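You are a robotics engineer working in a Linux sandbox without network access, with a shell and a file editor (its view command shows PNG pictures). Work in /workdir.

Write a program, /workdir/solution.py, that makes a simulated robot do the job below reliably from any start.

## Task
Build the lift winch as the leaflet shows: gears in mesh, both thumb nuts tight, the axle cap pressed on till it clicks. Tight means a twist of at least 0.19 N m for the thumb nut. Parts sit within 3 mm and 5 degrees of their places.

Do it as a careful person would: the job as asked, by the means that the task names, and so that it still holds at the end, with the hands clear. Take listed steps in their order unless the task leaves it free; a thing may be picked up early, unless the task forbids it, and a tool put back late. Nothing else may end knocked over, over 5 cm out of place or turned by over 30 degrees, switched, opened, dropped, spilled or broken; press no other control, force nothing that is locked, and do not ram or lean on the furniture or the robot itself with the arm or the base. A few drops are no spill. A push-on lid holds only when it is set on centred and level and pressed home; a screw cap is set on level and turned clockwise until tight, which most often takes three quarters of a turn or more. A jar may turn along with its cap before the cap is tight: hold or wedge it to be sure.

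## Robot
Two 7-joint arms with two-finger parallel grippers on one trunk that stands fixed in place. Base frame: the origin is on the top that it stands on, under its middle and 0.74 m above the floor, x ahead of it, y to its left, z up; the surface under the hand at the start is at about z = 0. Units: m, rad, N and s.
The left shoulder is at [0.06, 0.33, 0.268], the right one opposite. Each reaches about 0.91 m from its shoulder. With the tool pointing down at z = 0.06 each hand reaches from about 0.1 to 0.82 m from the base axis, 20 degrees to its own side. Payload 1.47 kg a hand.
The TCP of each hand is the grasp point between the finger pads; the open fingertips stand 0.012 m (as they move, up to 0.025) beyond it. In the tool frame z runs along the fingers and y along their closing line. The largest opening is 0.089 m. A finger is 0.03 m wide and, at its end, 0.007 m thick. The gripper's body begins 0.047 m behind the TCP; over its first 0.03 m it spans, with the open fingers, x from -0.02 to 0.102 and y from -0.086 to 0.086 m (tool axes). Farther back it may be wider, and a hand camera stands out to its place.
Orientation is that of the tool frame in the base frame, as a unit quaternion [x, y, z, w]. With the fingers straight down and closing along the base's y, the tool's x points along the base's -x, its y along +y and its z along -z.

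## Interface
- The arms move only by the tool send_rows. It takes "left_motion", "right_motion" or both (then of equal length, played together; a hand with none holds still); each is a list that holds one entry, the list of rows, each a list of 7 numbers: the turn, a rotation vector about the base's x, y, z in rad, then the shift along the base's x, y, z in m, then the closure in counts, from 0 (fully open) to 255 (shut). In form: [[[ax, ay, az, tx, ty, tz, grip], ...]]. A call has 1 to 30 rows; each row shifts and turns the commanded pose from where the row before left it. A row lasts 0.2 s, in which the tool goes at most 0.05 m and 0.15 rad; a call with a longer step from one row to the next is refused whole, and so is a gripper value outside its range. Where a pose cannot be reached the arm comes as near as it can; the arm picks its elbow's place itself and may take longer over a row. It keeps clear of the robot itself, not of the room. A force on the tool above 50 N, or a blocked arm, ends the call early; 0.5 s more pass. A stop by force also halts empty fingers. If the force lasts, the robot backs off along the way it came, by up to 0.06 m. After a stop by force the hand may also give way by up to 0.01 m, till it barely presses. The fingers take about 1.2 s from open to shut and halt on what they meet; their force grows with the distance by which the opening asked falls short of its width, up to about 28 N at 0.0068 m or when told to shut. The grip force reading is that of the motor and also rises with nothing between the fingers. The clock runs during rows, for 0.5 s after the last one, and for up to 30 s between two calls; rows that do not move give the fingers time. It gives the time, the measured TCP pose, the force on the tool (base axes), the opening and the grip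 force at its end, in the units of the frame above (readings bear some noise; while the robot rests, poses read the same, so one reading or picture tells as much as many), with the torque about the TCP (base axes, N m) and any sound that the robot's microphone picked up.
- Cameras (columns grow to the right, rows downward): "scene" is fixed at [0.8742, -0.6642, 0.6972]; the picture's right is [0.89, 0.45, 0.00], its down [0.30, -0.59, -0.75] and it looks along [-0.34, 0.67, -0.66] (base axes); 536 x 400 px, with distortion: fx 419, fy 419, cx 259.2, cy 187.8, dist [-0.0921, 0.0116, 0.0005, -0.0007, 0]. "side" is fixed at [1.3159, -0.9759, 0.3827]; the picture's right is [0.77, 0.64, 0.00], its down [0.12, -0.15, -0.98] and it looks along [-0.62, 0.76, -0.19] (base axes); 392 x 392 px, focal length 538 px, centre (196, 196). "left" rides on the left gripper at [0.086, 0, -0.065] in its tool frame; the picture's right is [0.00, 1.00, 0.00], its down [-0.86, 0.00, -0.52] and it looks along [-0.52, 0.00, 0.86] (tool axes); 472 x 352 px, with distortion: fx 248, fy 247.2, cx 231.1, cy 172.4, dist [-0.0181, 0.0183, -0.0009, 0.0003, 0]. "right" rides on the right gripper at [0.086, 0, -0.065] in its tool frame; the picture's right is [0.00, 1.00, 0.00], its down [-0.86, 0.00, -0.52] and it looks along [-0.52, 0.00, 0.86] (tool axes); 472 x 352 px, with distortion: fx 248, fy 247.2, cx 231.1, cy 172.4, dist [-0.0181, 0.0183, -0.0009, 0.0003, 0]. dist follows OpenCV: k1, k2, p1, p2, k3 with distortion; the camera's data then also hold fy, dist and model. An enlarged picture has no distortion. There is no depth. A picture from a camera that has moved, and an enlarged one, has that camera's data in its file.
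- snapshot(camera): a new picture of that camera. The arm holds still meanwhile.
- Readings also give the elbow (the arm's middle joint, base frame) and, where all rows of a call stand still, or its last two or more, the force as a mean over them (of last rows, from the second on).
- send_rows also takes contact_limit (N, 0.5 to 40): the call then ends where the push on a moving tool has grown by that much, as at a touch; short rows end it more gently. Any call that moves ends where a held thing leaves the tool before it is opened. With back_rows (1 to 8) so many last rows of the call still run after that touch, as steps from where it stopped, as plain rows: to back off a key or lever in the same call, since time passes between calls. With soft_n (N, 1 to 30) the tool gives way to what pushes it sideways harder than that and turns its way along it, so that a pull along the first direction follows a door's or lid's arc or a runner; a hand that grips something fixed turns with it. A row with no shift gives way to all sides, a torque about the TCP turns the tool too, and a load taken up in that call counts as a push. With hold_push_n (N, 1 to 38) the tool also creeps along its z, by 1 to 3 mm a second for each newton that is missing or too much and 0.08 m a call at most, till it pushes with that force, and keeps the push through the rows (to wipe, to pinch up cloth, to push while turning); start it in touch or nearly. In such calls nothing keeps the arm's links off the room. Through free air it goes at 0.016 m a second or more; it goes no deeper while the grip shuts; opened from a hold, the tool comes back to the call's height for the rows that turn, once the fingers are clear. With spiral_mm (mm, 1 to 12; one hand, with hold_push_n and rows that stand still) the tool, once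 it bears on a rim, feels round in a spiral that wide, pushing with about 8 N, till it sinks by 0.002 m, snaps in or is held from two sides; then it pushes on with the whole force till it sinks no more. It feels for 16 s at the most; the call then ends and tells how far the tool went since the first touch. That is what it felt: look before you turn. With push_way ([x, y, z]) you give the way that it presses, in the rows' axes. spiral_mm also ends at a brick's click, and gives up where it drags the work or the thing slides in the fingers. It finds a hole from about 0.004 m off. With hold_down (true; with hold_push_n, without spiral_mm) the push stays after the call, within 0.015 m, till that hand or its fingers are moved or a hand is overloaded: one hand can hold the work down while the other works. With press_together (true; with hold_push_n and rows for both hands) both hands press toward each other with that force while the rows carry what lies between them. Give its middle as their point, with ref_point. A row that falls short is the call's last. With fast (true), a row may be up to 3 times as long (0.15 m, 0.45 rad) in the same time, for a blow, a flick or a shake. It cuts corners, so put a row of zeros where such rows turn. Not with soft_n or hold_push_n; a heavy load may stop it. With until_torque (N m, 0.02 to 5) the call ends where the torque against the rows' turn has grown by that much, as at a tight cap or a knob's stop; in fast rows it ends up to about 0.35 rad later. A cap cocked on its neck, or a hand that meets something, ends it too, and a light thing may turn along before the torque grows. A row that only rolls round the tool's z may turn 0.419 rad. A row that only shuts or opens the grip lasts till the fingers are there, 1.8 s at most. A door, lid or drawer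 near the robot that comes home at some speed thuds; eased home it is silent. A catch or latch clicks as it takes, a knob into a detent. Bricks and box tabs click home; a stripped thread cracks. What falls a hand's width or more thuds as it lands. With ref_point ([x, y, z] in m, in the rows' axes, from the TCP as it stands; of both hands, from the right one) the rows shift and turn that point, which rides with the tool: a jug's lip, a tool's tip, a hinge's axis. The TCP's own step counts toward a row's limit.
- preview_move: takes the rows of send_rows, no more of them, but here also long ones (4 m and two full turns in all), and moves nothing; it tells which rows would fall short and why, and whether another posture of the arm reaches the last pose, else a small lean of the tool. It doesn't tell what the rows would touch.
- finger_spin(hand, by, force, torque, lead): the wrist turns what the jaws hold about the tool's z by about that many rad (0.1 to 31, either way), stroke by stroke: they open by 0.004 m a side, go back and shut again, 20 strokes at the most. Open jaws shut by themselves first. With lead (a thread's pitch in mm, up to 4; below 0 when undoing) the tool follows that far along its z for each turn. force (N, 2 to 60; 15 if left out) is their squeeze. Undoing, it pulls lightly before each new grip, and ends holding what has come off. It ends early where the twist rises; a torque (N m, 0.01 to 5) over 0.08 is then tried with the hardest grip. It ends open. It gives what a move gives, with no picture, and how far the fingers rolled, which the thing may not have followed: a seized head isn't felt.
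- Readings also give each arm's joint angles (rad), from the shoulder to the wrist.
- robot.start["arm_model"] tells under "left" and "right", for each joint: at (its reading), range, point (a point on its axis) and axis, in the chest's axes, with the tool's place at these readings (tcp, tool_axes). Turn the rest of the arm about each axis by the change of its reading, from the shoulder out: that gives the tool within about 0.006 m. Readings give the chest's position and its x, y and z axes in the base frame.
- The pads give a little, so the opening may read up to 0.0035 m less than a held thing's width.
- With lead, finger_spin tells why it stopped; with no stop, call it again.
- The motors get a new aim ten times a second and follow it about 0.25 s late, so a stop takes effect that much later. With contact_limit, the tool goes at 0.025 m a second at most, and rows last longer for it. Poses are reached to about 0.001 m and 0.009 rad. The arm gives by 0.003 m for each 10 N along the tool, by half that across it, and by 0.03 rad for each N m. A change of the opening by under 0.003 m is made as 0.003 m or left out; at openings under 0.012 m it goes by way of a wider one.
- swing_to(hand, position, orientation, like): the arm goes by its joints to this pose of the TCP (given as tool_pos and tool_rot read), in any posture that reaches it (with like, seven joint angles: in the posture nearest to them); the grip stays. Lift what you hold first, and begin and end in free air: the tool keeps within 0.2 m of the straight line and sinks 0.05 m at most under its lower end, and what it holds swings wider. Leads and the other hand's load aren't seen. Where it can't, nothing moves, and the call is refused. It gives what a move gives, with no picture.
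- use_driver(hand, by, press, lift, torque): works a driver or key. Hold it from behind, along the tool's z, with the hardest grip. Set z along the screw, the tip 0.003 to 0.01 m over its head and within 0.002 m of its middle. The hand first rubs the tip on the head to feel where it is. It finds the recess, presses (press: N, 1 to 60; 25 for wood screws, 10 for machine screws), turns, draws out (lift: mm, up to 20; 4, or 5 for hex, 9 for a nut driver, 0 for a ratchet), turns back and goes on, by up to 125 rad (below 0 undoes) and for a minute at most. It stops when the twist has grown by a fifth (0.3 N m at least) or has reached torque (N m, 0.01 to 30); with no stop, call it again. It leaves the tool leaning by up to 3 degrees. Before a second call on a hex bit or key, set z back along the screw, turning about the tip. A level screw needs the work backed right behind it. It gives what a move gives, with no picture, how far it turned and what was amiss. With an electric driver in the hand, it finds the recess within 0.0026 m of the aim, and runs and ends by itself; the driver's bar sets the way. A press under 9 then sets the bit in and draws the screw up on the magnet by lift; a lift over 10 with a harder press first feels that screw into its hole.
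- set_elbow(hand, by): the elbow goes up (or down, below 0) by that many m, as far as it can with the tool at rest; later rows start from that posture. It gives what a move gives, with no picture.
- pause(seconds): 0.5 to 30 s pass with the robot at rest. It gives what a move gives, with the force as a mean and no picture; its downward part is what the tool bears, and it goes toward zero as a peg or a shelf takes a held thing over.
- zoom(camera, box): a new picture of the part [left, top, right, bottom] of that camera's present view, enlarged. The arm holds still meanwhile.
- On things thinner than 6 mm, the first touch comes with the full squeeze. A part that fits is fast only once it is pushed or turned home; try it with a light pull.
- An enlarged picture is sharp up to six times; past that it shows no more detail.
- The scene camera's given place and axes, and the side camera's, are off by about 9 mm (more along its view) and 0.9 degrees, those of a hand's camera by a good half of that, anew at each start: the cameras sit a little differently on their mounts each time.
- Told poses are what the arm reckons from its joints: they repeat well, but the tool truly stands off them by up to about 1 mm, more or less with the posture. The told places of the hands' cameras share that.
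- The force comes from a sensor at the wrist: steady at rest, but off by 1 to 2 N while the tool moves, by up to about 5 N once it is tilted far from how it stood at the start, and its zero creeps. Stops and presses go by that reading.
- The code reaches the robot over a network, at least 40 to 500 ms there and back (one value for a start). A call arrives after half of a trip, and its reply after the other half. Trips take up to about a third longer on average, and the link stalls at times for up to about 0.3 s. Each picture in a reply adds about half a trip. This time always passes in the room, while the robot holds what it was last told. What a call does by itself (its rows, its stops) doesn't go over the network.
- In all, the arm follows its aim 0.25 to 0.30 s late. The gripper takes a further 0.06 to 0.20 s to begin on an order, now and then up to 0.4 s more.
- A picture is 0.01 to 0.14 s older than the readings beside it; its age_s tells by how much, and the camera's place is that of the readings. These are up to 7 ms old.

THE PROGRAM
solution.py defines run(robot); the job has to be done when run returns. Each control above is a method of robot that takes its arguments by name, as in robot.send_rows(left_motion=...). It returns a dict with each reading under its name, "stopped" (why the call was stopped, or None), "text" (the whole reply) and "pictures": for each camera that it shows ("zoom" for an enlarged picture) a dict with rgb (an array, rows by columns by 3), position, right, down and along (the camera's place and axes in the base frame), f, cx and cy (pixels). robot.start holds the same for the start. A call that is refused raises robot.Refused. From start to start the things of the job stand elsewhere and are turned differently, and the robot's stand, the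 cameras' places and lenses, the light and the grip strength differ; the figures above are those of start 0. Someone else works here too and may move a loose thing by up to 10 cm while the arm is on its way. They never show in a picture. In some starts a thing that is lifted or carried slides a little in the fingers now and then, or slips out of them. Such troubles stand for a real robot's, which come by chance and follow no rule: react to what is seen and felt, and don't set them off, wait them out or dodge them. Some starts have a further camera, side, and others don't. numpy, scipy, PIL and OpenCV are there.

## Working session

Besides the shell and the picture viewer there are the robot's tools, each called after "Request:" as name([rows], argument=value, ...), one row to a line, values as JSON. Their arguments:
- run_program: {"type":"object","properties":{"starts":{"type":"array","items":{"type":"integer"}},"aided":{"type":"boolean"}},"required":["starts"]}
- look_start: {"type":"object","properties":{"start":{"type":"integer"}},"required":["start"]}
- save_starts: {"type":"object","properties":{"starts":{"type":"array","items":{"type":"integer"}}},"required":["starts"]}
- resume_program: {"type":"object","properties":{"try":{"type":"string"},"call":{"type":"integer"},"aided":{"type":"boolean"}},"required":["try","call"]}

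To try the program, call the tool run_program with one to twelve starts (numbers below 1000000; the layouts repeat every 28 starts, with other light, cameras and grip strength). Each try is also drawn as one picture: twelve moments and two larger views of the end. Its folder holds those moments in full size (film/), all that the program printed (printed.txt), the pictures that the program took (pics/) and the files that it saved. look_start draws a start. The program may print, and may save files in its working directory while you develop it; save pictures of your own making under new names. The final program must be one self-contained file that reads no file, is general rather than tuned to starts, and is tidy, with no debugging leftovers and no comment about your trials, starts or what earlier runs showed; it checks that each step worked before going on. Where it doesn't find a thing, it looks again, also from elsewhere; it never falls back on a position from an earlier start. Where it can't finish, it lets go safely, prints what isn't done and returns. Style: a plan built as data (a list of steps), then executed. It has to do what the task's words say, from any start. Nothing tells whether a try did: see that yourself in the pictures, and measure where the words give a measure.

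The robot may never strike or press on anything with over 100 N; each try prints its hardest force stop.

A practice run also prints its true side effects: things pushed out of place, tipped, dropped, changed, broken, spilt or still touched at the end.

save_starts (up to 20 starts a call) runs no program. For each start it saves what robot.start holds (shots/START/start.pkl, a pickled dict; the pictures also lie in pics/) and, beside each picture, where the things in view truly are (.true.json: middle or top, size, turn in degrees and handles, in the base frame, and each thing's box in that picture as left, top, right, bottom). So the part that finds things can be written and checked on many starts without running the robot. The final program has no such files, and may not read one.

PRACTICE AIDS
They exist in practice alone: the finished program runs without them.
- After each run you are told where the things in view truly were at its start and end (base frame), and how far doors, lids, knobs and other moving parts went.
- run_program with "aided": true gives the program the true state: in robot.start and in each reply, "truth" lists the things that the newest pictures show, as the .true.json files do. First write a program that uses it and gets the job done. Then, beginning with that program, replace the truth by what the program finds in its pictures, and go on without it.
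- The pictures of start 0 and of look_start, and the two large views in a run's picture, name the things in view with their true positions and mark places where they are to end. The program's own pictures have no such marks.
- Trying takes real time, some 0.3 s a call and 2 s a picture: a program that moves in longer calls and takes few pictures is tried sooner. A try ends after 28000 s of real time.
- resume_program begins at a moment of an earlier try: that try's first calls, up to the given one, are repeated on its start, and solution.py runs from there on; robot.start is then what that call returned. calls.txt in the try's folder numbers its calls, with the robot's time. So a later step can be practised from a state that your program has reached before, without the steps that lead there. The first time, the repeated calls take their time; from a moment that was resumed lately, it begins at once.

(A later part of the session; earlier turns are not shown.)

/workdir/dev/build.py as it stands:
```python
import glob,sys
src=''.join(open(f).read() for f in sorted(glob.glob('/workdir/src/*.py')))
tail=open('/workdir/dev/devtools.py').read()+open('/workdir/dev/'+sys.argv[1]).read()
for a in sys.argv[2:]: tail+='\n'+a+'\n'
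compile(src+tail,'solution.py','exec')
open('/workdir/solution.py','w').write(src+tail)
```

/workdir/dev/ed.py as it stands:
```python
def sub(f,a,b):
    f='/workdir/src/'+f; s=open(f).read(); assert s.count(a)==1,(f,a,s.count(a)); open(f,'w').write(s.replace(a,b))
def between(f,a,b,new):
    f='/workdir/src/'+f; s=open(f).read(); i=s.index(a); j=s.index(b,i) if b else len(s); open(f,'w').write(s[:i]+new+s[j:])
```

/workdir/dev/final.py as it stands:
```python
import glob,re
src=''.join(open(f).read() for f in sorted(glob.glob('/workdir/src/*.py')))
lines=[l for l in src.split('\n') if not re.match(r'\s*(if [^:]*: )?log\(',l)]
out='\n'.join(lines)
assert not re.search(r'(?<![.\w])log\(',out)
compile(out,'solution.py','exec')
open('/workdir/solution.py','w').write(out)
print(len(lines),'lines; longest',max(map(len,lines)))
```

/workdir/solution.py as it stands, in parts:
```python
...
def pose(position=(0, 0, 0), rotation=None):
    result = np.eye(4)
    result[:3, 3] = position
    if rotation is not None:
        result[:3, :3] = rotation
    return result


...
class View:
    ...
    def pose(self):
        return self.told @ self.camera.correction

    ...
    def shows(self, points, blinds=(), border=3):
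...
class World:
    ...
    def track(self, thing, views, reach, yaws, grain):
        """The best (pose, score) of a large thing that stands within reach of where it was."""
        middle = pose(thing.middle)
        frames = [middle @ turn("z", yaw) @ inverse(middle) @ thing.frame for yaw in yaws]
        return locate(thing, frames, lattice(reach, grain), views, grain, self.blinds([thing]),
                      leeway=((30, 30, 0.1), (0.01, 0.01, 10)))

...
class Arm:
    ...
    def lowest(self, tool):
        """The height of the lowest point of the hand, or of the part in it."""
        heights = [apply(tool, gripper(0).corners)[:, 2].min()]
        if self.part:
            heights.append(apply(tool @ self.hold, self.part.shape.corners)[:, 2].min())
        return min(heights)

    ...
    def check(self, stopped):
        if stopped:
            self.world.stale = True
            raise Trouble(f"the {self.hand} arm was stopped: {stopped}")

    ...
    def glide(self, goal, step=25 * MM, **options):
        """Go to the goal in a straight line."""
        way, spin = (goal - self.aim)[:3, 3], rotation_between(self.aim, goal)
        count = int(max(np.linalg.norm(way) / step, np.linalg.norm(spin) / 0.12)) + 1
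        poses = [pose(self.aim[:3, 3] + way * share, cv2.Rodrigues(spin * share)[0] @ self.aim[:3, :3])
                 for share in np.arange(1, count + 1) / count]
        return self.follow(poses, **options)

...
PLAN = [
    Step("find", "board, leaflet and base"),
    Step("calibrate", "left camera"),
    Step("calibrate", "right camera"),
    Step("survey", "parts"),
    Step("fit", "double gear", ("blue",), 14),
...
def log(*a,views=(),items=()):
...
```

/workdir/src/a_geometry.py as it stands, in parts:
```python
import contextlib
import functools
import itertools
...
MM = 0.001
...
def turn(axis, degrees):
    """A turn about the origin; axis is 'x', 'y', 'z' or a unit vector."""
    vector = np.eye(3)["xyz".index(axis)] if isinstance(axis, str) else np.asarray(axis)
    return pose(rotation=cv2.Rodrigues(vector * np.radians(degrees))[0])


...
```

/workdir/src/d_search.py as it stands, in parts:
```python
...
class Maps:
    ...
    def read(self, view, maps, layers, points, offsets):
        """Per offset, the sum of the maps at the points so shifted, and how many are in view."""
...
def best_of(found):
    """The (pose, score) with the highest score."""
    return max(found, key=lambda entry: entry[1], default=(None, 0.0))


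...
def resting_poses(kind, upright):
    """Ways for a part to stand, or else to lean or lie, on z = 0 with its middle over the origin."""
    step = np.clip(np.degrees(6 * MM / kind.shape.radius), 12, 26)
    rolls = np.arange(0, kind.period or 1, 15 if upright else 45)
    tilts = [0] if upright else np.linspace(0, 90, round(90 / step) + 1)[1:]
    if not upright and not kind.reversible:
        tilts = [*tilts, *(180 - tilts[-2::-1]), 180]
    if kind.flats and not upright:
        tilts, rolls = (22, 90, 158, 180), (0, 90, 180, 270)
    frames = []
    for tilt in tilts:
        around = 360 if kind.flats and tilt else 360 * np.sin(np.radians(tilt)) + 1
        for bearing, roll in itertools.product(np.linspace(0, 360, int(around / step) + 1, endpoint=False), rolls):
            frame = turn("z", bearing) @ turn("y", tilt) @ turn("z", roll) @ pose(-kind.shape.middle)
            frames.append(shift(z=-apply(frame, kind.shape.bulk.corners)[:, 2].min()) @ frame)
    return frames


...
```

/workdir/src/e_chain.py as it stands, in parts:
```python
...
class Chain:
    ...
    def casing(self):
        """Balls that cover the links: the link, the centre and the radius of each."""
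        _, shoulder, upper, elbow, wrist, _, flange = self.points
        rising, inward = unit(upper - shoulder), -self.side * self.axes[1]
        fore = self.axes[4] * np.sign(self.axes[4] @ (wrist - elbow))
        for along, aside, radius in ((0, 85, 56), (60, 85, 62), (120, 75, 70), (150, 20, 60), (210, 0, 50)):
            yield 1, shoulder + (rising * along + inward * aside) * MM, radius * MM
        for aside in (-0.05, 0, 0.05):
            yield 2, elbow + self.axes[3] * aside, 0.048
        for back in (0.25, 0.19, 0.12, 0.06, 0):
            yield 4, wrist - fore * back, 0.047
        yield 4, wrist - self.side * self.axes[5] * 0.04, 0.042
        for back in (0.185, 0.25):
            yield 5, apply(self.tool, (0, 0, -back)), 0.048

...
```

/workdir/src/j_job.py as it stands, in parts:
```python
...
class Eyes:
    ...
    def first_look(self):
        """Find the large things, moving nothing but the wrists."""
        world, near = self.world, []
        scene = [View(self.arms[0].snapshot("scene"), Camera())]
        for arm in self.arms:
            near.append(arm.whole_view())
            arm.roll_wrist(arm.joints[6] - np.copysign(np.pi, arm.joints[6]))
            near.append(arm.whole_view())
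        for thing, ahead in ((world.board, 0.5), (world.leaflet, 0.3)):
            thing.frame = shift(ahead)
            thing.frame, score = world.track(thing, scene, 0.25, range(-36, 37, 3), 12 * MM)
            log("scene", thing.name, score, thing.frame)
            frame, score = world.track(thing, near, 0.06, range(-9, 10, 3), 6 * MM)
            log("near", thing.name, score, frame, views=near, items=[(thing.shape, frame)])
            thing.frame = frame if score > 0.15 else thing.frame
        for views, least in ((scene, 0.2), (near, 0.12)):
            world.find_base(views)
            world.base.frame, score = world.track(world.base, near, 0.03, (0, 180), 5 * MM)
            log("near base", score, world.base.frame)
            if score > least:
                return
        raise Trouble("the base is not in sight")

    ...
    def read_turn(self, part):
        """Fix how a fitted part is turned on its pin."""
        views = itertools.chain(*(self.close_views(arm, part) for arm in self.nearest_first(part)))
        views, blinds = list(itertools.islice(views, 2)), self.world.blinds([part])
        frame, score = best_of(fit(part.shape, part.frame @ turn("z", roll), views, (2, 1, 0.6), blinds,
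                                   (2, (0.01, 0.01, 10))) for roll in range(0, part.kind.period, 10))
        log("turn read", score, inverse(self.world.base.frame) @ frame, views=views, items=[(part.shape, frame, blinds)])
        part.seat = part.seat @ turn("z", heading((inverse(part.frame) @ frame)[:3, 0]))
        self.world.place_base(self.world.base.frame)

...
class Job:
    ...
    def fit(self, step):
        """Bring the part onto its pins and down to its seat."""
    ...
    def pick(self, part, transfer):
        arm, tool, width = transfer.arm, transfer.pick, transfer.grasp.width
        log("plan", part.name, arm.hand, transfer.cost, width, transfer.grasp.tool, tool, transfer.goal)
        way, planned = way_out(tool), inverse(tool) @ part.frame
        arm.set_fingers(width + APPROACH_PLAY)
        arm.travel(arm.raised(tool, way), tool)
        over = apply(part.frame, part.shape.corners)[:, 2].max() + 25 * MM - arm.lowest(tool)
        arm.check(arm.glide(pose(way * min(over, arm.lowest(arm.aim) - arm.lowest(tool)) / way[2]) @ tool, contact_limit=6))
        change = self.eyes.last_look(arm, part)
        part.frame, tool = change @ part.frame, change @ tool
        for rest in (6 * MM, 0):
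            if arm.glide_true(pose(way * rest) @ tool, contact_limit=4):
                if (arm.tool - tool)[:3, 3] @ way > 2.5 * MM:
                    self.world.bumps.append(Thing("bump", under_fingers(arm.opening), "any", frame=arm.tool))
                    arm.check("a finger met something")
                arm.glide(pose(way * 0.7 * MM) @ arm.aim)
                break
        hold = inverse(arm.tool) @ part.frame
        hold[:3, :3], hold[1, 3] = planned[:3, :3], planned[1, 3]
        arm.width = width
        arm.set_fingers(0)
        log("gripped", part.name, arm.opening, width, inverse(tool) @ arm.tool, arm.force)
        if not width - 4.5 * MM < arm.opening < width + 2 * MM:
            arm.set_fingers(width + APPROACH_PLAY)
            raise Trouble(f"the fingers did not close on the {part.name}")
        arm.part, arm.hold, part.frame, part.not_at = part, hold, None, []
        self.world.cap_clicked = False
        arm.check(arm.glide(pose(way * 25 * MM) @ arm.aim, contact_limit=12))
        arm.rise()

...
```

```bash
cd /workdir/dev && export OMP_NUM_THREADS=1 OPENBLAS_NUM_THREADS=1 && cat > tmp.py <<'EOF'
from ed import *
sub('d_search.py','(22, 90, 158, 180)','(22, 90, 146, 180)')
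sub('j_job.py','''            thing.frame, score = world.track(thing, scene, 0.25, range(-36, 37, 3), 12 * MM)
            log("scene", thing.name, score, thing.frame)''','''            thing.frame, _ = world.track(thing, scene, 0.25, range(-36, 37, 3), 12 * MM)
            log("scene", thing.name, _, thing.frame)''')
sub('j_job.py','''        frame, score = best_of(fit(part.shape, part.frame @ turn("z", roll), views, (2, 1, 0.6), blinds,
                                   (2, (0.01, 0.01, 10))) for roll in range(0, part.kind.period, 10))
        log("turn read", score,''','''        frame, _ = best_of(fit(part.shape, part.frame @ turn("z", roll), views, (2, 1, 0.6), blinds,
                               (2, (0.01, 0.01, 10))) for roll in range(0, part.kind.period, 10))
        log("turn read", _,''')
sub('a_geometry.py','''import contextlib
''','''"""Builds the lift winch from its kit, in the order that the leaflet shows.

The hand cameras find the parts by fitting shape models to the edges in their pictures. Each part
is taken by the hand that has room for it, felt onto its pin and looked at again once it is let
go. The nuts are spun on to a set torque, and the cap is pressed till it clicks. PLAN, at the end
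of the file, lists the steps; a step that goes wrong is begun again from what the cameras then see.
"""
import contextlib
''')
EOF
python tmp.py && python final.py && cat > lint.py <<'EOF'
import ast,collections,re
src=open('/workdir/solution.py').read(); t=ast.parse(src)
loads=collections.Counter(n.id for n in ast.walk(t) if isinstance(n,ast.Name) and isinstance(n.ctx,ast.Load))
attrs=collections.Counter(n.attr for n in ast.walk(t) if isinstance(n,ast.Attribute) and isinstance(n.ctx,ast.Load))
for n in ast.walk(t):
    if isinstance(n,(ast.FunctionDef,ast.ClassDef)) and not loads[n.name] and not attrs[n.name] and not n.name.startswith('__'): print('unused def',n.name)
    if isinstance(n,ast.Attribute) and isinstance(n.ctx,ast.Store) and not attrs[n.attr]: print('unused attr',n.attr)
    if isinstance(n,ast.AnnAssign) and not attrs[n.target.id]: print('unused field',n.target.id)
    if isinstance(n,ast.FunctionDef):
        L={m.id for m in ast.walk(n) if isinstance(m,ast.Name) and isinstance(m.ctx,ast.Load)}
        S={m.id for m in ast.walk(n) if isinstance(m,ast.Name) and isinstance(m.ctx,ast.Store)}|{a.arg for a in n.args.args}
        u=S-L-{'_','self'}
        if u: print('unused in',n.name,u)
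for n in t.body:
    if isinstance(n,ast.Assign):
        for m in ast.walk(n):
            if isinstance(m,ast.Name) and isinstance(m.ctx,ast.Store) and not loads[m.id]: print('unused const',m.id)
    if isinstance(n,(ast.Import,ast.ImportFrom)):
        for a in n.names:
            if not loads[a.asname or a.name]: print('unused import',a.name)
for i,l in enumerate(src.split('\n'),1):
    if len(l)>120: print('long',i,len(l))
    if re.search(r'open\(|pickle|truth|start \d|trial|debug',l): print(i,l)
EOF
python lint.py; grep -n "print(" ../solution.py; grep -n "#" ../solution.py | grep -v "# ---" | cut -c1-170
```

```text
2216 lines; longest 124
unused in scan {'total'}
unused def run
unused in casing {'flange'}
unused def find
unused def tighten
unused def press
unused const _
long 2065 124
1887:                print(f"{step}: {trouble}")
1922:                print(f"withdrawing: {trouble}")
2215:    print("Not done: " + "; ".join(map(str, left_to_do)) if left_to_do else "The winch is built.")
23:# Poses (4 x 4 matrices)
86:# Shapes: convex pieces that give edges to look for and volumes to keep clear of
239:# The kit, in mm. Each part's frame has z along its bore and its origin under that bore.
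243:        "red": (36.5, 72.4), "back stud": (85, 86.4)}  # place along the base, height of the tip
265:TUB_RIM, TUB_LOAD = 86, 150  # heights of the wash tub beside the board, and of what lies in it
272:    height: float  # of its bore
273:    bands: tuple  # where the pads can take it: (width, from height, to height)
275:    reversible: bool = False  # fits either way up
276:    period: float = 0  # the turn about its bore after which it looks the same; 0 if round
277:    flats: tuple = ()  # if it is taken by two flat sides: the places along x to take it at
348:# Pictures, and fitting shapes to them
356:        self.leeway = leeway  # how large the correction may be, in mm and degrees
544:# Searching pictures for shapes
733:# An arm's joints
747:        self.side = side  # 1 for the left arm, -1 for the right one
828:# The gripper, in mm in its tool frame
833:FINGERTIPS = (24.7, 25.5, 25.5, 24.9, 22.4, 19.5, 13)  # how far they reach beyond the TCP
877:# What is known of the things on the table
880:CERTAIN, SURE, DOUBTFUL = 0.48, 0.36, 0.18  # scores of a part's fit
881:WIDE_MARGIN, CLOSE_MARGIN = 6 * MM, 2 * MM  # to keep from the leaflet and the tub
901:    margin: float = 1.2 * MM  # the least distance to keep from it
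903:    frame: np.ndarray = None  # None while it is held or not found
904:    seat: np.ndarray = None  # its pose on the base, once it is fitted
905:    not_at: list = field(default_factory=list)  # places where a close look did not find it
920:        self.bumps = []  # where a finger has met something that is not known otherwise
921:        self.stale = False  # whether things may have moved since the table was last looked over
922:        self.cap_clicked = False  # whether a click was heard since a part was last picked up
923:        self.clear_spots = []  # places on the board that look bare
1140:# Moving an arm
1143:TRAVEL_HEIGHT = 0.13  # over the tallest pin
1165:        self.aim = self.tool  # the pose last commanded
1167:        self.idle_force = self.force  # as it last read in free air
1168:        self.part, self.hold = None, None  # what it holds, and that part's pose in the tool frame
1169:        self.width = 0  # of the part that it last closed on
1404:# Choosing how to take a part
1407:APPROACH_PLAY, RELEASE_PLAY = 11 * MM, 7 * MM  # how much wider than the part the fingers open
1414:    tool: np.ndarray  # in the frame axis
1484:        tumbles = ramp(tilt, 70, 76) * (tipping > 70)  # a flat gear does not stop on its rim
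1523:    pick: np.ndarray  # the tool's pose
1604:# Looking
1607:# Where the left camera looks the table over from, against the board, with the hand's yaw.
1614:                     (135, 31, 0.28), (300, 31, 0.28), (55, 25, 0.28), (215, 25, 0.3))  # yaw, lean, distance
1800:# Handling the parts
1803:NUT_PITCH, NUT_TORQUE = 1 * MM, 0.28  # the job asks for 0.19 N m at the least
1808:    action: str  # the Job method that does it
1811:    seat: float = 0  # the height of the part's underside over the base's when the step is done, in mm
1812:    meets: float = 0  # the height at which the part has to find its way, if not the pin's tip
1813:    holes: tuple = (0,)  # the places along the part that have to find it
1814:    wiggle: tuple = ()  # the turns to try in order, where teeth or a square have to match
1815:    pointing: float = 0  # its turn against the base
1816:    square_of: str = ""  # the part on whose square it goes
1924:    # The steps of the plan
1978:        arm.roll_wrist(np.copysign(np.pi / 2, arm.joints[6]))  # so that half-turn strokes stay off its limits
2016:    # Their parts
2111:                            if joints[2] >= 0), default=0)  # the elbow wanders that way while the wrist spins
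2184:# The plan, in the leaflet's order
```

```bash
cd /workdir/dev && export OMP_NUM_THREADS=1 OPENBLAS_NUM_THREADS=1 && sed -n 2065p ../solution.py && cat > tmp.py <<'EOF'
from ed import *
sub('e_chain.py','_, shoulder, upper, elbow, wrist, _, flange = self.points','shoulder, upper, elbow, wrist = self.points[1:5]')
sub('j_job.py','''        arm.check(arm.glide(pose(way * min(over, arm.lowest(arm.aim) - arm.lowest(tool)) / way[2]) @ tool, contact_limit=6))
''','''        over = min(over, arm.lowest(arm.aim) - arm.lowest(tool))
        arm.check(arm.glide(pose(way * over / way[2]) @ tool, contact_limit=6))
''')
sub('j_job.py','    # Their parts\n','    # What the steps are made of\n')
EOF
python tmp.py && python final.py && python lint.py; cp ../solution.py final_037.py
```

```text
        arm.check(arm.glide(pose(way * min(over, arm.lowest(arm.aim) - arm.lowest(tool)) / way[2]) @ tool, contact_limit=6))
2217 lines; longest 119
unused in scan {'total'}
unused def run
unused def find
unused def tighten
unused def press
unused const _
```

Request:
run_program(starts=[14,15,16,17,18])

```text
start 14: the program ran to its end; ended at 1479 s after 706 calls; force stops 0; side effects: none; picture: runs/037_start14/film.png
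truly, at the start (base frame, m): winch base middle [0.438, -0.163, 0.061], turned 95.0 degrees; double gear middle [0.339, -0.344, 0.011], turned 174.0 degrees; drive pinion middle [0.674, -0.049, 0.049], turned -59.0 degrees; brass collar middle [0.453, -0.014, 0.018], turned -175.0 degrees; drum gear middle [0.478, -0.325, 0.021], turned -172.0 degrees; string drum middle [0.522, -0.418, 0.021], turned -146.0 degrees; white spacer middle [0.347, 0.212, 0.014], turned -77.0 degrees; black pillar middle [0.483, 0.091, 0.038], turned 112.0 degrees; black pillar middle [0.408, 0.169, 0.038], turned -144.0 degrees; top plate middle [0.62, -0.072, 0.025], turned 90.0 degrees; winch crank middle [0.656, -0.34, 0.029], turned 145.0 degrees; thumb nut middle [0.655, 0.064, 0.018], turned -1.0 degrees; thumb nut middle [0.397, 0.243, 0.018], turned 87.0 degrees; axle cap middle [0.618, 0.053, 0.019], turned 67.0 degrees; winch leaflet middle [0.236, -0.074, 0.133], turned 89.0 degrees; winch project board middle [0.545, -0.072, 0.011], turned 90.0 degrees
truly, at the end (base frame, m): winch base middle [0.437, -0.163, 0.061], turned 96.0 degrees; double gear middle [0.438, -0.163, 0.037], turned 17.0 degrees; drive pinion middle [0.44, -0.2, 0.063], turned 6.0 degrees; brass collar middle [0.434, -0.127, 0.032], turned -151.0 degrees; drum gear middle [0.434, -0.127, 0.047], turned -16.0 degrees; string drum middle [0.434, -0.127, 0.062], turned -110.0 degrees; white spacer middle [0.437, -0.163, 0.062], turned -156.0 degrees; black pillar middle [0.445, -0.247, 0.051], turned 96.0 degrees; black pillar middle [0.429, -0.078, 0.051], turned -166.0 degrees; top plate middle [0.437, -0.164, 0.081], turned 96.0 degrees; winch crank middle [0.453, -0.199, 0.104], turned 6.0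 degrees; thumb nut middle [0.445, -0.248, 0.09], turned -102.0 degrees; thumb nut middle [0.429, -0.079, 0.09], turned -18.0 degrees; axle cap middle [0.441, -0.199, 0.107], turned -154.0 degrees; orange t-shirt middle [0.18, -0.544, 0.039], its own corners (two of the hem, then the upper outer ends) [[0.185, -0.463, 0.006], [0.203, -0.539, 0.005], [0.082, -0.56, 0.005], [0.253, -0.483, 0.007]], the middle of its top edge [0.127, -0.636, 0.006], 17% lying open; wash tub middle [0.17, -0.535, 0.043], turned 90.0 degrees
fit: winch crank (yellow): the right arm finds no clear way
fit: winch crank (yellow): the winch crank slipped out of the fingers
fit: winch crank (yellow): the right arm was stopped: a finger met something
fit: winch crank (yellow): the right arm was stopped: a finger met something
The winch is built.

start 15: the program ran to its end; ended at 1288 s after 534 calls; force stops 0; side effects: none; picture: runs/037_start15/film.png
truly, at the start (base frame, m): winch base middle [0.463, -0.022, 0.061], turned -101.0 degrees; double gear middle [0.365, -0.248, 0.019], turned -88.0 degrees; drive pinion middle [0.32, -0.365, 0.01], turned 95.0 degrees; brass collar middle [0.616, -0.376, 0.018], turned 156.0 degrees; drum gear middle [0.457, -0.347, 0.021], turned -41.0 degrees; string drum middle [0.569, -0.428, 0.014], turned 32.0 degrees; white spacer middle [0.522, 0.142, 0.026], turned 78.0 degrees; black pillar middle [0.35, 0.113, 0.026], turned -11.0 degrees; black pillar middle [0.548, 0.178, 0.038], turned 45.0 degrees; top plate middle [0.6, -0.07, 0.025], turned 90.0 degrees; winch crank middle [0.561, -0.256, 0.029], turned 72.0 degrees; thumb nut middle [0.697, 0.026, 0.006], turned 11.0 degrees; thumb nut middle [0.382, 0.321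, 0.006], turned 15.0 degrees; axle cap middle [0.653, 0.066, 0.019], turned 58.0 degrees; winch project board middle [0.525, -0.07, 0.011], turned 90.0 degrees; winch leaflet middle [0.203, -0.043, 0.133], turned 93.0 degrees
truly, at the end (base frame, m): winch base middle [0.463, -0.022, 0.061], turned -101.0 degrees; double gear middle [0.463, -0.022, 0.037], turned -21.0 degrees; drive pinion middle [0.47, 0.014, 0.063], turned 166.0 degrees; brass collar middle [0.456, -0.057, 0.032], turned 145.0 degrees; drum gear middle [0.456, -0.058, 0.047], turned -99.0 degrees; string drum middle [0.456, -0.058, 0.062], turned 75.0 degrees; white spacer middle [0.463, -0.022, 0.062], turned -49.0 degrees; black pillar middle [0.447, -0.105, 0.051], turned 156.0 degrees; black pillar middle [0.48, 0.061, 0.051], turned 119.0 degrees; top plate middle [0.464, -0.021, 0.081], turned -101.0 degrees; winch crank middle [0.458, 0.018, 0.104], turned 166.0 degrees; thumb nut middle [0.479, 0.062, 0.09], turned -79.0 degrees; thumb nut middle [0.447, -0.105, 0.09], turned -167.0 degrees; axle cap middle [0.47, 0.014, 0.107], turned -44.0 degrees; orange t-shirt middle [0.18, -0.544, 0.039], its own corners (two of the hem, then the upper outer ends) [[0.185, -0.463, 0.006], [0.203, -0.539, 0.005], [0.082, -0.56, 0.005], [0.253, -0.483, 0.007]], the middle of its top edge [0.128, -0.636, 0.006], 17% lying open; wash tub middle [0.17, -0.535, 0.043], turned 90.0 degrees
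The winch is built.

start 16: the program ran to its end; ended at 1443 s after 891 calls; force stops 0; side effects: none; picture: runs/037_start16/film.png
truly, at the start (base frame, m): winch base middle [0.465, -0.081, 0.061], turned 91.0 degrees; double gear middle [0.384, -0.261, 0.023], turned -11.0 degrees; drive pinion middle [0.377, -0.055, 0.049], turned 168.0 degrees; brass collar middle [0.476, -0.251, 0.018], turned 176.0 degrees; drum gear middle [0.649, -0.245, 0.021], turned -76.0 degrees; string drum middle [0.56, -0.423, 0.021], turned 78.0 degrees; white spacer middle [0.541, 0.16, 0.026], turned -110.0 degrees; black pillar middle [0.404, 0.06, 0.038], turned -126.0 degrees; black pillar middle [0.47, 0.218, 0.038], turned 177.0 degrees; top plate middle [0.6, -0.077, 0.025], turned 91.0 degrees; winch crank middle [0.653, -0.143, 0.029], turned 111.0 degrees; thumb nut middle [0.633, 0.062, 0.018], turned -5.0 degrees; thumb nut middle [0.616, 0.204, 0.018], turned 119.0 degrees; axle cap middle [0.591, 0.054, 0.019], turned 162.0 degrees; winch leaflet middle [0.196, -0.015, 0.133], turned 93.0 degrees; winch project board middle [0.525, -0.079, 0.011], turned 91.0 degrees
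truly, at the end (base frame, m): winch base middle [0.465, -0.081, 0.061], turned 91.0 degrees; double gear middle [0.465, -0.081, 0.037], turned -40.0 degrees; drive pinion middle [0.466, -0.117, 0.063], turned 0.0 degrees; brass collar middle [0.465, -0.044, 0.032], turned -112.0 degrees; drum gear middle [0.464, -0.044, 0.047], turned -85.0 degrees; string drum middle [0.464, -0.045, 0.062], turned 95.0 degrees; white spacer middle [0.465, -0.08, 0.062], turned -54.0 degrees; black pillar middle [0.467, -0.166, 0.051], turned -68.0 degrees; black pillar middle [0.464, 0.005, 0.051], turned -39.0 degrees; top plate middle [0.466, -0.08, 0.081], turned 91.0 degrees; winch crank middle [0.479, -0.118, 0.104], turned 0.0 degrees; thumb nut middle [0.467, -0.166, 0.09], turned -169.0 degrees; thumb nut middle [0.463, 0.004, 0.09], turned 28.0 degrees; axle cap middle [0.466, -0.117, 0.107], turned -18.0 degrees; orange t-shirt middle [0.18, -0.544, 0.039], its own corners (two of the hem, then the upper outer ends) [[0.185, -0.463, 0.006], [0.203, -0.539, 0.005], [0.082, -0.56, 0.005], [0.253, -0.483, 0.007]], the middle of its top edge [0.127, -0.636, 0.006], 17% lying open; wash tub middle [0.17, -0.535, 0.043], turned 90.0 degrees
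fit: thumb nut (front stud): the thumb nut is no longer under the hand
fit: thumb nut (front stud): the thumb nut is not where it was seen
fit: thumb nut (front stud): the right arm was stopped: a finger met something
fit: thumb nut (front stud): the left arm was stopped: a finger met something
fit: winch crank (yellow): the winch crank slipped out of the fingers
fit: winch crank (yellow): the right arm was stopped: a finger met something
fit: winch crank (yellow): the right arm was stopped: a finger met something
The winch is built.

start 17: the program ran to its end; ended at 1640 s after 993 calls; force stops 0; side effects: none; picture: runs/037_start17/film.png
truly, at the start (base frame, m): winch base middle [0.465, -0.07, 0.061], turned 90.0 degrees; double gear middle [0.681, -0.299, 0.021], turned 160.0 degrees; drive pinion middle [0.389, -0.014, 0.049], turned 94.0 degrees; brass collar middle [0.384, -0.219, 0.018], turned -57.0 degrees; drum gear middle [0.381, -0.341, 0.021], turned 177.0 degrees; string drum middle [0.547, -0.32, 0.026], turned 23.0 degrees; white spacer middle [0.415, 0.269, 0.014], turned 145.0 degrees; black pillar middle [0.411, 0.116, 0.038], turned -77.0 degrees; black pillar middle [0.442, 0.224, 0.038], turned 153.0 degrees; top plate middle [0.6, -0.07, 0.025], turned 90.0 degrees; winch crank middle [0.502, -0.246, 0.029], turned 23.0 degrees; thumb nut middle [0.49, 0.065, 0.018], turned -12.0 degrees; thumb nut middle [0.541, 0.307, 0.006], turned 129.0 degrees; axle cap middle [0.637, 0.101, 0.019], turned -94.0 degrees; winch project board middle [0.525, -0.07, 0.011], turned 90.0 degrees; winch leaflet middle [0.22, -0.056, 0.133], turned 87.0 degrees
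truly, at the end (base frame, m): winch base middle [0.465, -0.07, 0.061], turned 90.0 degrees; double gear middle [0.465, -0.07, 0.037], turned 152.0 degrees; drive pinion middle [0.465, -0.106, 0.063], turned -90.0 degrees; brass collar middle [0.465, -0.033, 0.032], turned -49.0 degrees; drum gear middle [0.465, -0.033, 0.047], turned -169.0 degrees; string drum middle [0.465, -0.033, 0.062], turned -85.0 degrees; white spacer middle [0.465, -0.07, 0.062], turned -48.0 degrees; black pillar middle [0.465, -0.155, 0.051], turned -78.0 degrees; black pillar middle [0.465, 0.015, 0.051], turned 155.0 degrees; top plate middle [0.465, -0.069, 0.081], turned 90.0 degrees; winch crank middle [0.477, -0.106, 0.104], turned 0.0 degrees; thumb nut middle [0.465, -0.155, 0.09], turned -125.0 degrees; thumb nut middle [0.465, 0.015, 0.09], turned 73.0 degrees; axle cap middle [0.465, -0.106, 0.107], turned -168.0 degrees; orange t-shirt middle [0.18, -0.544, 0.039], its own corners (two of the hem, then the upper outer ends) [[0.185, -0.463, 0.006], [0.203, -0.539, 0.005], [0.082, -0.56, 0.005], [0.253, -0.483, 0.007]], the middle of its top edge [0.128, -0.636, 0.006], 17% lying open; wash tub middle [0.17, -0.535, 0.043], turned 90.0 degrees
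fit: drive pinion (yellow): the drive pinion slipped out of the fingers
fit: string drum (red): the string drum is no longer under the hand
fit: string drum (red): the string drum is not where it was seen
fit: winch crank (yellow): the winch crank has not gone home
fit: winch crank (yellow): the winch crank has not gone home
fit: winch crank (yellow): the winch crank does not find its pin
fit: winch crank (yellow): the winch crank slipped out of the fingers
fit: winch crank (yellow): the winch crank is not where it was seen
The winch is built.

start 18: the program ran to its end; ended at 1063 s after 602 calls; force stops 0; side effects: none; picture: runs/037_start18/film.png
truly, at the start (base frame, m): winch base middle [0.465, -0.07, 0.061], turned 90.0 degrees; double gear middle [0.396, -0.235, 0.023], turned 112.0 degrees; drive pinion middle [0.664, -0.133, 0.049], turned 151.0 degrees; brass collar middle [0.351, -0.364, 0.006], turned -173.0 degrees; drum gear middle [0.541, -0.265, 0.021], turned -80.0 degrees; string drum middle [0.538, -0.358, 0.026], turned -53.0 degrees; white spacer middle [0.618, 0.206, 0.026], turned -107.0 degrees; black pillar middle [0.461, 0.073, 0.038], turned 7.0 degrees; black pillar middle [0.632, 0.175, 0.038], turned 3.0 degrees; top plate middle [0.6, -0.07, 0.025], turned 90.0 degrees; winch crank middle [0.482, -0.213, 0.029], turned -100.0 degrees; thumb nut middle [0.646, 0.103, 0.018], turned -3.0 degrees; thumb nut middle [0.384, 0.175, 0.018], turned -119.0 degrees; axle cap middle [0.688, -0.045, 0.007], turned -131.0 degrees; winch leaflet middle [0.229, -0.092, 0.133], turned 87.0 degrees; winch project board middle [0.525, -0.07, 0.011], turned 90.0 degrees
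truly, at the end (base frame, m): winch base middle [0.465, -0.07, 0.061], turned 90.0 degrees; double gear middle [0.465, -0.07, 0.037], turned 162.0 degrees; drive pinion middle [0.465, -0.106, 0.063], turned 91.0 degrees; brass collar middle [0.465, -0.034, 0.032], turned 69.0 degrees; drum gear middle [0.464, -0.033, 0.047], turned -92.0 degrees; string drum middle [0.465, -0.033, 0.062], turned 1.0 degrees; white spacer middle [0.465, -0.07, 0.062], turned 46.0 degrees; black pillar middle [0.465, -0.155, 0.051], turned -27.0 degrees; black pillar middle [0.464, 0.015, 0.051], turned -162.0 degrees; top plate middle [0.465, -0.071, 0.081], turned 90.0 degrees; winch crank middle [0.477, -0.106, 0.104], turned 1.0 degrees; thumb nut middle [0.465, -0.155, 0.09], turned -66.0 degrees; thumb nut middle [0.464, 0.015, 0.09], turned 115.0 degrees; axle cap middle [0.465, -0.106, 0.107], turned 17.0 degrees; orange t-shirt middle [0.18, -0.544, 0.039], its own corners (two of the hem, then the upper outer ends) [[0.185, -0.463, 0.006], [0.203, -0.539, 0.005], [0.082, -0.56, 0.005], [0.253, -0.483, 0.007]], the middle of its top edge [0.127, -0.636, 0.006], 17% lying open; wash tub middle [0.17, -0.535, 0.043], turned 90.0 degrees
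fit: axle cap (yellow): the right arm was stopped: a finger met something
fit: axle cap (yellow): the right arm was stopped: a finger met something
The winch is built.
```

```bash
cd /workdir; ls runs/037_start17 runs/037_start17/film; ls runs/037_start17/pics | wc -l; sed -n '1,3p;700,712p' runs/037_start17/calls.txt | cut -c1-260
```

```text
runs/037_start17:
calls.txt
film
film.png
pics
printed.txt
solution.py

runs/037_start17/film:
00_0s.png
01_34s.png
02_99s.png
03_175s.png
04_254s.png
05_353s.png
06_540s.png
07_778s.png
08_994s.png
09_1162s.png
10_1466s.png
11_1640s.png
844
1 0.1 s snapshot
2 0.2 s snapshot
3 3.5 s send_rows
700 1238.3 s send_rows
701 1239.1 s send_rows
702 1240.0 s send_rows
703 1241.2 s send_rows
704 1242.0 s send_rows
705 1242.9 s send_rows
706 1244.2 s send_rows
707 1245.0 s send_rows
708 1246.3 s send_rows
709 1247.1 s send_rows
710 1248.2 s send_rows
711 1249.5 s send_rows
712 1250.3 s send_rows
```

View /workdir/runs/037_start17/film.png

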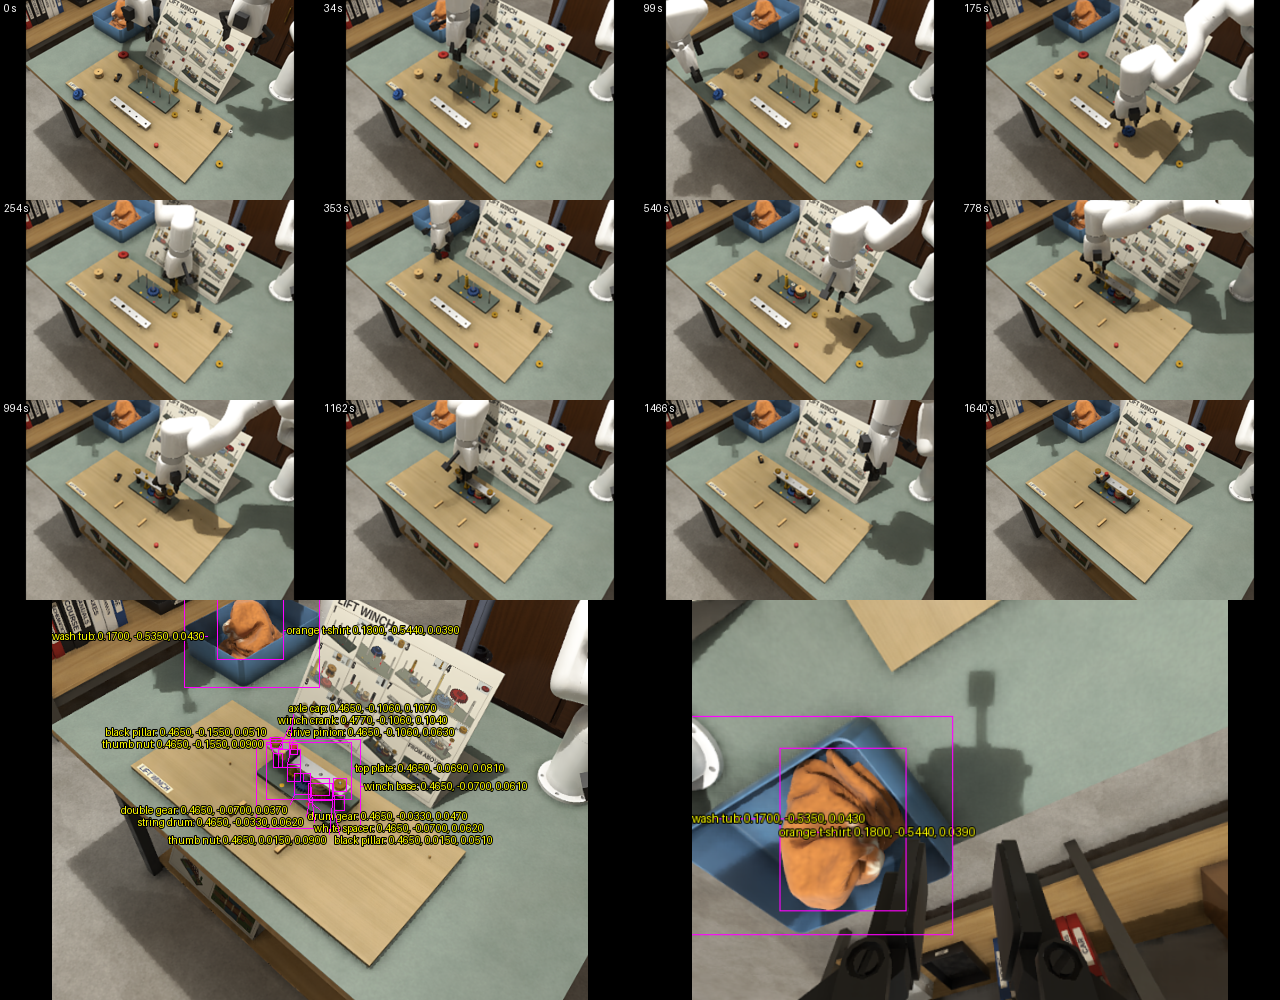

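```bash
cd /workdir && cat dev/mont.py; ls runs/037_start17/pics | grep png | tail -130 | tr '\n' ' '; cat runs/037_start17/pics/$(ls runs/037_start17/pics | grep json | tail -1); echo; awk '$2>1040' runs/037_start17/calls.txt | awk '{printf "%s:%s:%s ", $1,$2,substr($4,1,4)}'
```

```text
import sys, glob
from PIL import Image, ImageDraw
def mont(files,out,cols=3,scale=1.0):
    ims=[Image.open(f).convert('RGB') if isinstance(f,str) else Image.fromarray(f) for f in files]
    w=int(max(i.width for i in ims)*scale); h=int(max(i.height for i in ims)*scale)
    rows=(len(ims)+cols-1)//cols
    W=Image.new('RGB',(w*cols,h*rows))
    for k,im in enumerate(ims):
        if scale!=1: im=im.resize((int(im.width*scale),int(im.height*scale)),Image.LANCZOS)
        d=ImageDraw.Draw(im); lab=files[k].split('/')[-1][:-4] if isinstance(files[k],str) else str(k)
        d.rectangle([0,0,7*len(lab),11],fill=(0,0,0)); d.text((1,0),lab,fill=(255,255,0))
        W.paste(im,(w*(k%cols),h*(k//cols)))
    W.save(out)
if __name__=='__main__':
    mont(sys.argv[4:],'/workdir/pics/'+sys.argv[1]+'.png',int(sys.argv[2]),float(sys.argv[3]))
817_zoom.png 818_zoom.png 819_zoom.png 822_zoom.png 823_zoom.png 824_zoom.png 825_zoom.png 826_zoom.png 827_zoom.png 830_zoom.png 831_zoom.png 832_zoom.png 833_zoom.png 834_zoom.png 835_zoom.png 837_zoom.png 838_zoom.png 839_zoom.png 840_zoom.png 841_zoom.png 842_zoom.png 846_zoom.png 848_zoom.png 850_zoom.png 852_zoom.png 854_zoom.png 856_zoom.png 859_zoom.png 860_zoom.png 861_zoom.png 862_zoom.png 863_zoom.png 864_zoom.png 867_zoom.png 868_zoom.png 869_zoom.png 870_zoom.png 871_zoom.png 872_zoom.png 874_zoom.png 875_zoom.png 876_zoom.png 877_zoom.png 878_zoom.png 879_zoom.png 882_zoom.png 883_zoom.png 884_zoom.png 885_zoom.png 886_zoom.png 887_zoom.png 890_zoom.png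 891_zoom.png 892_zoom.png 893_zoom.png 894_zoom.png 895_zoom.png 897_zoom.png 898_zoom.png 899_zoom.png 900_zoom.png 901_zoom.png 902_zoom.png 905_zoom.png 906_zoom.png 907_zoom.png 908_zoom.png 909_zoom.png 910_zoom.png 912_zoom.png 913_zoom.png 914_zoom.png 915_zoom.png 916_zoom.png 917_zoom.png 920_zoom.png 921_zoom.png 922_zoom.png 923_zoom.png 924_zoom.png 925_zoom.png 927_zoom.png 928_zoom.png 929_zoom.png 930_zoom.png 931_zoom.png 932_zoom.png 934_zoom.png 935_zoom.png 936_zoom.png 937_zoom.png 938_zoom.png 939_zoom.png 943_zoom.png 944_zoom.png 945_zoom.png 946_zoom.png 947_zoom.png 948_zoom.png 950_zoom.png 951_zoom.png 952_zoom.png 953_zoom.png 954_zoom.png 955_zoom.png 957_zoom.png 958_zoom.png 959_zoom.png 960_zoom.png 961_zoom.png 962_zoom.png 964_zoom.png 965_zoom.png 966_zoom.png 967_zoom.png 968_zoom.png 969_zoom.png 971_zoom.png 972_zoom.png 973_zoom.png 974_zoom.png 975_zoom.png 976_zoom.png 978_zoom.png 980_zoom.png 982_zoom.png 985_zoom.png 989_zoom.png 998_zoom.png 999_zoom.png {"position": [0.3842, -0.0864, 0.2187], "right": [0.2384, 0.9712, -0.001], "down": [0.8299, -0.2032, 0.5197], "along": [0.5044, -0.1248, -0.8543], "f": 367.6, "cx": 151.6, "cy": 213.7, "age_s": 0.035}
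552:1045.7:fing 553:1047.0:send 554:1063.4:fing 555:1064.7:send 556:1065.8:send 557:1065.8:zoom 558:1066.1:zoom 559:1067.7:swin 560:1070.6:swin 561:1070.7:zoom 562:1074.6:swin 563:1074.7:zoom 564:1076.1:swin 565:1076.2:zoom 566:1078.9:swin 567:1079.0:zoom 568:1081.5:send 569:1083.1:swin 570:1086.1:send 571:1086.2:zoom 572:1088.9:send 573:1089.8:send 574:1091.2:send 575:1092.9:send 576:1094.3:send 577:1096.7:swin 578:1097.5:send 579:1097.6:zoom 580:1097.8:zoom 581:1098.9:send 582:1100.2:send 583:1101.4:send 584:1102.5:send 585:1104.7:send 586:1106.0:send 587:1107.0:send 588:1107.1:zoom 589:1107.3:zoom 590:1108.8:swin 591:1108.8:zoom 592:1111.4:swin 593:1111.5:zoom 594:1115.7:swin 595:1115.8:zoom 596:1118.6:swin 597:1118.7:zoom 598:1120.2:swin 599:1120.3:zoom 600:1122.7:swin 601:1122.8:zoom 602:1126.2:send 603:1128.5:swin 604:1129.3:send 605:1129.4:zoom 606:1131.4:send 607:1132.2:send 608:1133.7:send 609:1135.3:send 610:1136.1:send 611:1137.0:swin 612:1137.8:send 613:1137.9:zoom 614:1138.1:zoom 615:1139.2:send 616:1140.6:send 617:1141.8:send 618:1142.7:send 619:1143.5:send 620:1144.7:send 621:1145.5:send 622:1146.4:send 623:1147.5:send 624:1148.3:send 625:1149.2:send 626:1150.2:send 627:1151.1:send 628:1152.0:send 629:1153.2:send 630:1154.1:send 631:1155.0:send 632:1156.0:send 633:1156.9:send 634:1158.3:send 635:1159.1:send 636:1160.1:send 637:1161.5:send 638:1162.6:send 639:1163.4:send 640:1164.5:send 641:1165.4:send 642:1166.5:send 643:1167.7:send 644:1168.9:send 645:1169.9:send 646:1170.9:send 647:1171.0:zoom 648:1171.3:zoom 649:1172.8:swin 650:1172.9:zoom 651:1175.3:swin 652:1175.4:zoom 653:1179.5:swin 654:1179.6:zoom 655:1183.2:swin 656:1183.2:zoom 657:1186.1:swin 658:1188.7:swin 659:1191.3:swin 660:1191.4:zoom 661:1194.6:swin 662:1194.7:zoom 663:1198.4:send 664:1200.8:swin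 665:1203.2:swin 666:1204.1:send 667:1204.2:zoom 668:1206.3:send 669:1207.2:send 670:1208.6:send 671:1210.2:send 672:1211.1:send 673:1212.2:swin 674:1213.1:send 675:1213.1:zoom 676:1213.3:zoom 677:1214.5:send 678:1215.8:send 679:1217.1:send 680:1217.9:send 681:1218.8:send 682:1220.0:send 683:1220.8:send 684:1221.7:send 685:1223.0:send 686:1223.8:send 687:1225.2:send 688:1226.0:send 689:1226.9:send 690:1228.2:send 691:1229.0:send 692:1229.9:send 693:1231.2:send 694:1232.0:send 695:1233.2:send 696:1234.0:send 697:1235.3:send 698:1236.1:send 699:1237.0:send 700:1238.3:send 701:1239.1:send 702:1240.0:send 703:1241.2:send 704:1242.0:send 705:1242.9:send 706:1244.2:send 707:1245.0:send 708:1246.3:send 709:1247.1:send 710:1248.2:send 711:1249.5:send 712:1250.3:send 713:1251.5:send 714:1252.4:send 715:1254.0:send 716:1254.1:zoom 717:1258.3:swin 718:1261.7:swin 719:1267.5:send 720:1268.5:send 721:1270.3:send 722:1273.0:swin 723:1275.6:swin 724:1278.2:swin 725:1278.3:zoom 726:1281.1:swin 727:1283.7:swin 728:1283.8:zoom 729:1285.3:swin 730:1285.4:zoom 731:1288.0:swin 732:1288.1:zoom 733:1291.0:send 734:1292.2:swin 735:1295.2:send 736:1295.3:zoom 737:1297.8:send 738:1298.7:send 739:1300.2:send 740:1301.8:send 741:1303.5:send 742:1305.0:send 743:1308.5:swin 744:1312.0:swin 745:1312.0:zoom 746:1312.2:zoom 747:1312.3:zoom 748:1312.5:zoom 749:1312.6:zoom 750:1312.8:zoom 751:1316.0:swin 752:1319.1:swin 753:1319.2:zoom 754:1319.3:zoom 755:1319.4:zoom 756:1319.6:zoom 757:1319.7:zoom 758:1319.8:zoom 759:1322.3:swin 760:1322.4:zoom 761:1322.5:zoom 762:1322.7:zoom 763:1322.8:zoom 764:1322.9:zoom 765:1323.1:zoom 766:1325.6:swin 767:1327.8:swin 768:1327.9:zoom 769:1328.0:zoom 770:1328.2:zoom 771:1328.3:zoom 772:1328.4:zoom 773:1328.5:zoom 774:1331.8:swin 775:1335.0:swin 776:1335.1:zoom 777:1335.3:zoom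 778:1335.4:zoom 779:1335.5:zoom 780:1335.7:zoom 781:1335.8:zoom 782:1338.3:swin 783:1338.4:zoom 784:1338.5:zoom 785:1338.7:zoom 786:1338.8:zoom 787:1338.9:zoom 788:1339.0:zoom 789:1372.1:swin 790:1374.2:swin 791:1374.3:zoom 792:1377.4:swin 793:1377.5:zoom 794:1380.7:swin 795:1380.8:zoom 796:1383.2:swin 797:1383.3:zoom 798:1389.3:swin 799:1389.4:zoom 800:1396.1:swin 801:1396.2:zoom 802:1403.5:swin 803:1406.1:swin 804:1406.2:zoom 805:1406.4:zoom 806:1406.5:zoom 807:1406.6:zoom 808:1406.8:zoom 809:1406.9:zoom 810:1410.1:swin 811:1413.2:swin 812:1413.3:zoom 813:1413.5:zoom 814:1413.6:zoom 815:1413.7:zoom 816:1413.9:zoom 817:1414.0:zoom 818:1416.5:swin 819:1416.5:zoom 820:1416.7:zoom 821:1416.8:zoom 822:1417.0:zoom 823:1417.1:zoom 824:1417.2:zoom 825:1419.8:swin 826:1422.0:swin 827:1422.1:zoom 828:1422.2:zoom 829:1422.3:zoom 830:1422.5:zoom 831:1422.6:zoom 832:1422.7:zoom 833:1426.1:swin 834:1429.3:swin 835:1429.3:zoom 836:1429.5:zoom 837:1429.6:zoom 838:1429.8:zoom 839:1429.9:zoom 840:1430.0:zoom 841:1432.5:swin 842:1432.6:zoom 843:1432.7:zoom 844:1432.9:zoom 845:1433.0:zoom 846:1433.1:zoom 847:1433.3:zoom 848:1466.3:swin 849:1466.4:zoom 850:1466.5:zoom 851:1466.7:zoom 852:1466.8:zoom 853:1467.0:zoom 854:1467.1:zoom 855:1469.4:swin 856:1469.5:zoom 857:1469.6:zoom 858:1469.7:zoom 859:1469.9:zoom 860:1470.0:zoom 861:1470.1:zoom 862:1472.4:swin 863:1474.6:swin 864:1474.7:zoom 865:1474.8:zoom 866:1474.9:zoom 867:1475.1:zoom 868:1475.2:zoom 869:1475.3:zoom 870:1477.7:swin 871:1477.8:zoom 872:1477.9:zoom 873:1478.0:zoom 874:1478.2:zoom 875:1478.3:zoom 876:1478.4:zoom 877:1481.5:swin 878:1481.6:zoom 879:1481.7:zoom 880:1481.8:zoom 881:1482.0:zoom 882:1482.1:zoom 883:1482.3:zoom 884:1484.5:swin 885:1487.5:swin 886:1490.5:swin 887:1490.6:zoom 888:1490.7:zoom 889:1490.9:zoom 890:1491.0:zoom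 891:1491.1:zoom 892:1491.3:zoom 893:1494.1:swin 894:1494.2:zoom 895:1494.3:zoom 896:1494.5:zoom 897:1494.6:zoom 898:1494.8:zoom 899:1494.9:zoom 900:1498.5:swin 901:1498.6:zoom 902:1498.7:zoom 903:1498.8:zoom 904:1499.0:zoom 905:1499.1:zoom 906:1499.2:zoom 907:1501.5:swin 908:1501.6:zoom 909:1501.7:zoom 910:1501.8:zoom 911:1502.0:zoom 912:1502.1:zoom 913:1502.3:zoom 914:1505.3:swin 915:1505.4:zoom 916:1505.5:zoom 917:1505.7:zoom 918:1505.8:zoom 919:1505.9:zoom 920:1506.1:zoom 921:1537.3:swin 922:1537.4:zoom 923:1540.5:swin 924:1540.6:zoom 925:1543.0:swin 926:1543.1:zoom 927:1545.5:swin 928:1545.6:zoom 929:1549.5:send 930:1551.9:swin 931:1554.9:send 932:1555.0:zoom 933:1557.6:send 934:1558.5:send 935:1559.9:send 936:1561.5:send 937:1563.0:send 938:1566.4:swin 939:1569.8:swin 940:1570.6:send 941:1570.7:zoom 942:1570.9:zoom 943:1572.0:send 944:1573.4:send 945:1574.5:send 946:1575.7:send 947:1577.0:send 948:1578.4:send 949:1579.4:send 950:1579.5:zoom 951:1579.8:zoom 952:1582.4:swin 953:1584.7:swin 954:1584.8:zoom 955:1587.4:swin 956:1587.5:zoom 957:1589.4:send 958:1592.2:swin 959:1594.8:swin 960:1598.6:send 961:1598.7:zoom 962:1600.6:send 963:1601.5:send 964:1602.9:send 965:1604.5:send 966:1605.9:send 967:1608.5:swin 968:1610.3:swin 969:1611.2:send 970:1611.2:zoom 971:1611.4:zoom 972:1612.6:send 973:1613.5:send 974:1614.8:send 975:1615.9:send 976:1616.9:send 977:1618.1:send 978:1618.2:zoom 979:1618.5:zoom 980:1619.7:send 981:1621.5:swin 982:1621.5:zoom 983:1623.1:send 984:1625.2:send 985:1628.8:send 986:1632.5:send 987:1633.3:send 988:1634.1:send 989:1635.0:send 990:1636.6:send 991:1636.7:zoom 992:1636.9:zoom 993:1640.0:swin 
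```

```bash
cd /workdir && python - <<'EOF'
import glob,sys
sys.path.insert(0,'dev')
from mont import mont
def pics(run):
    P=sorted((int(f.split('/')[-1].split('_')[0]),f) for f in glob.glob(f'runs/{run}/pics/*.png'))
    C=[int(l.split()[0]) for l in open(f'runs/{run}/calls.txt') if l.split()[3] in('zoom','snapshot')]
    return P,C
P,C=pics('037_start17'); print(len(P),len(C),[p[1].split('/')[-1] for p in P[:12]],C[:12])
EOF
```

```text
422 418 ['000_left.png', '000_right.png', '000_scene.png', '000_side.png', '001_scene.png', '002_right.png', '004_right.png', '005_left.png', '008_left.png', '013_zoom.png', '015_zoom.png', '016_zoom.png'] [1, 2, 4, 5, 7, 11, 13, 14, 16, 17, 19, 21]
```

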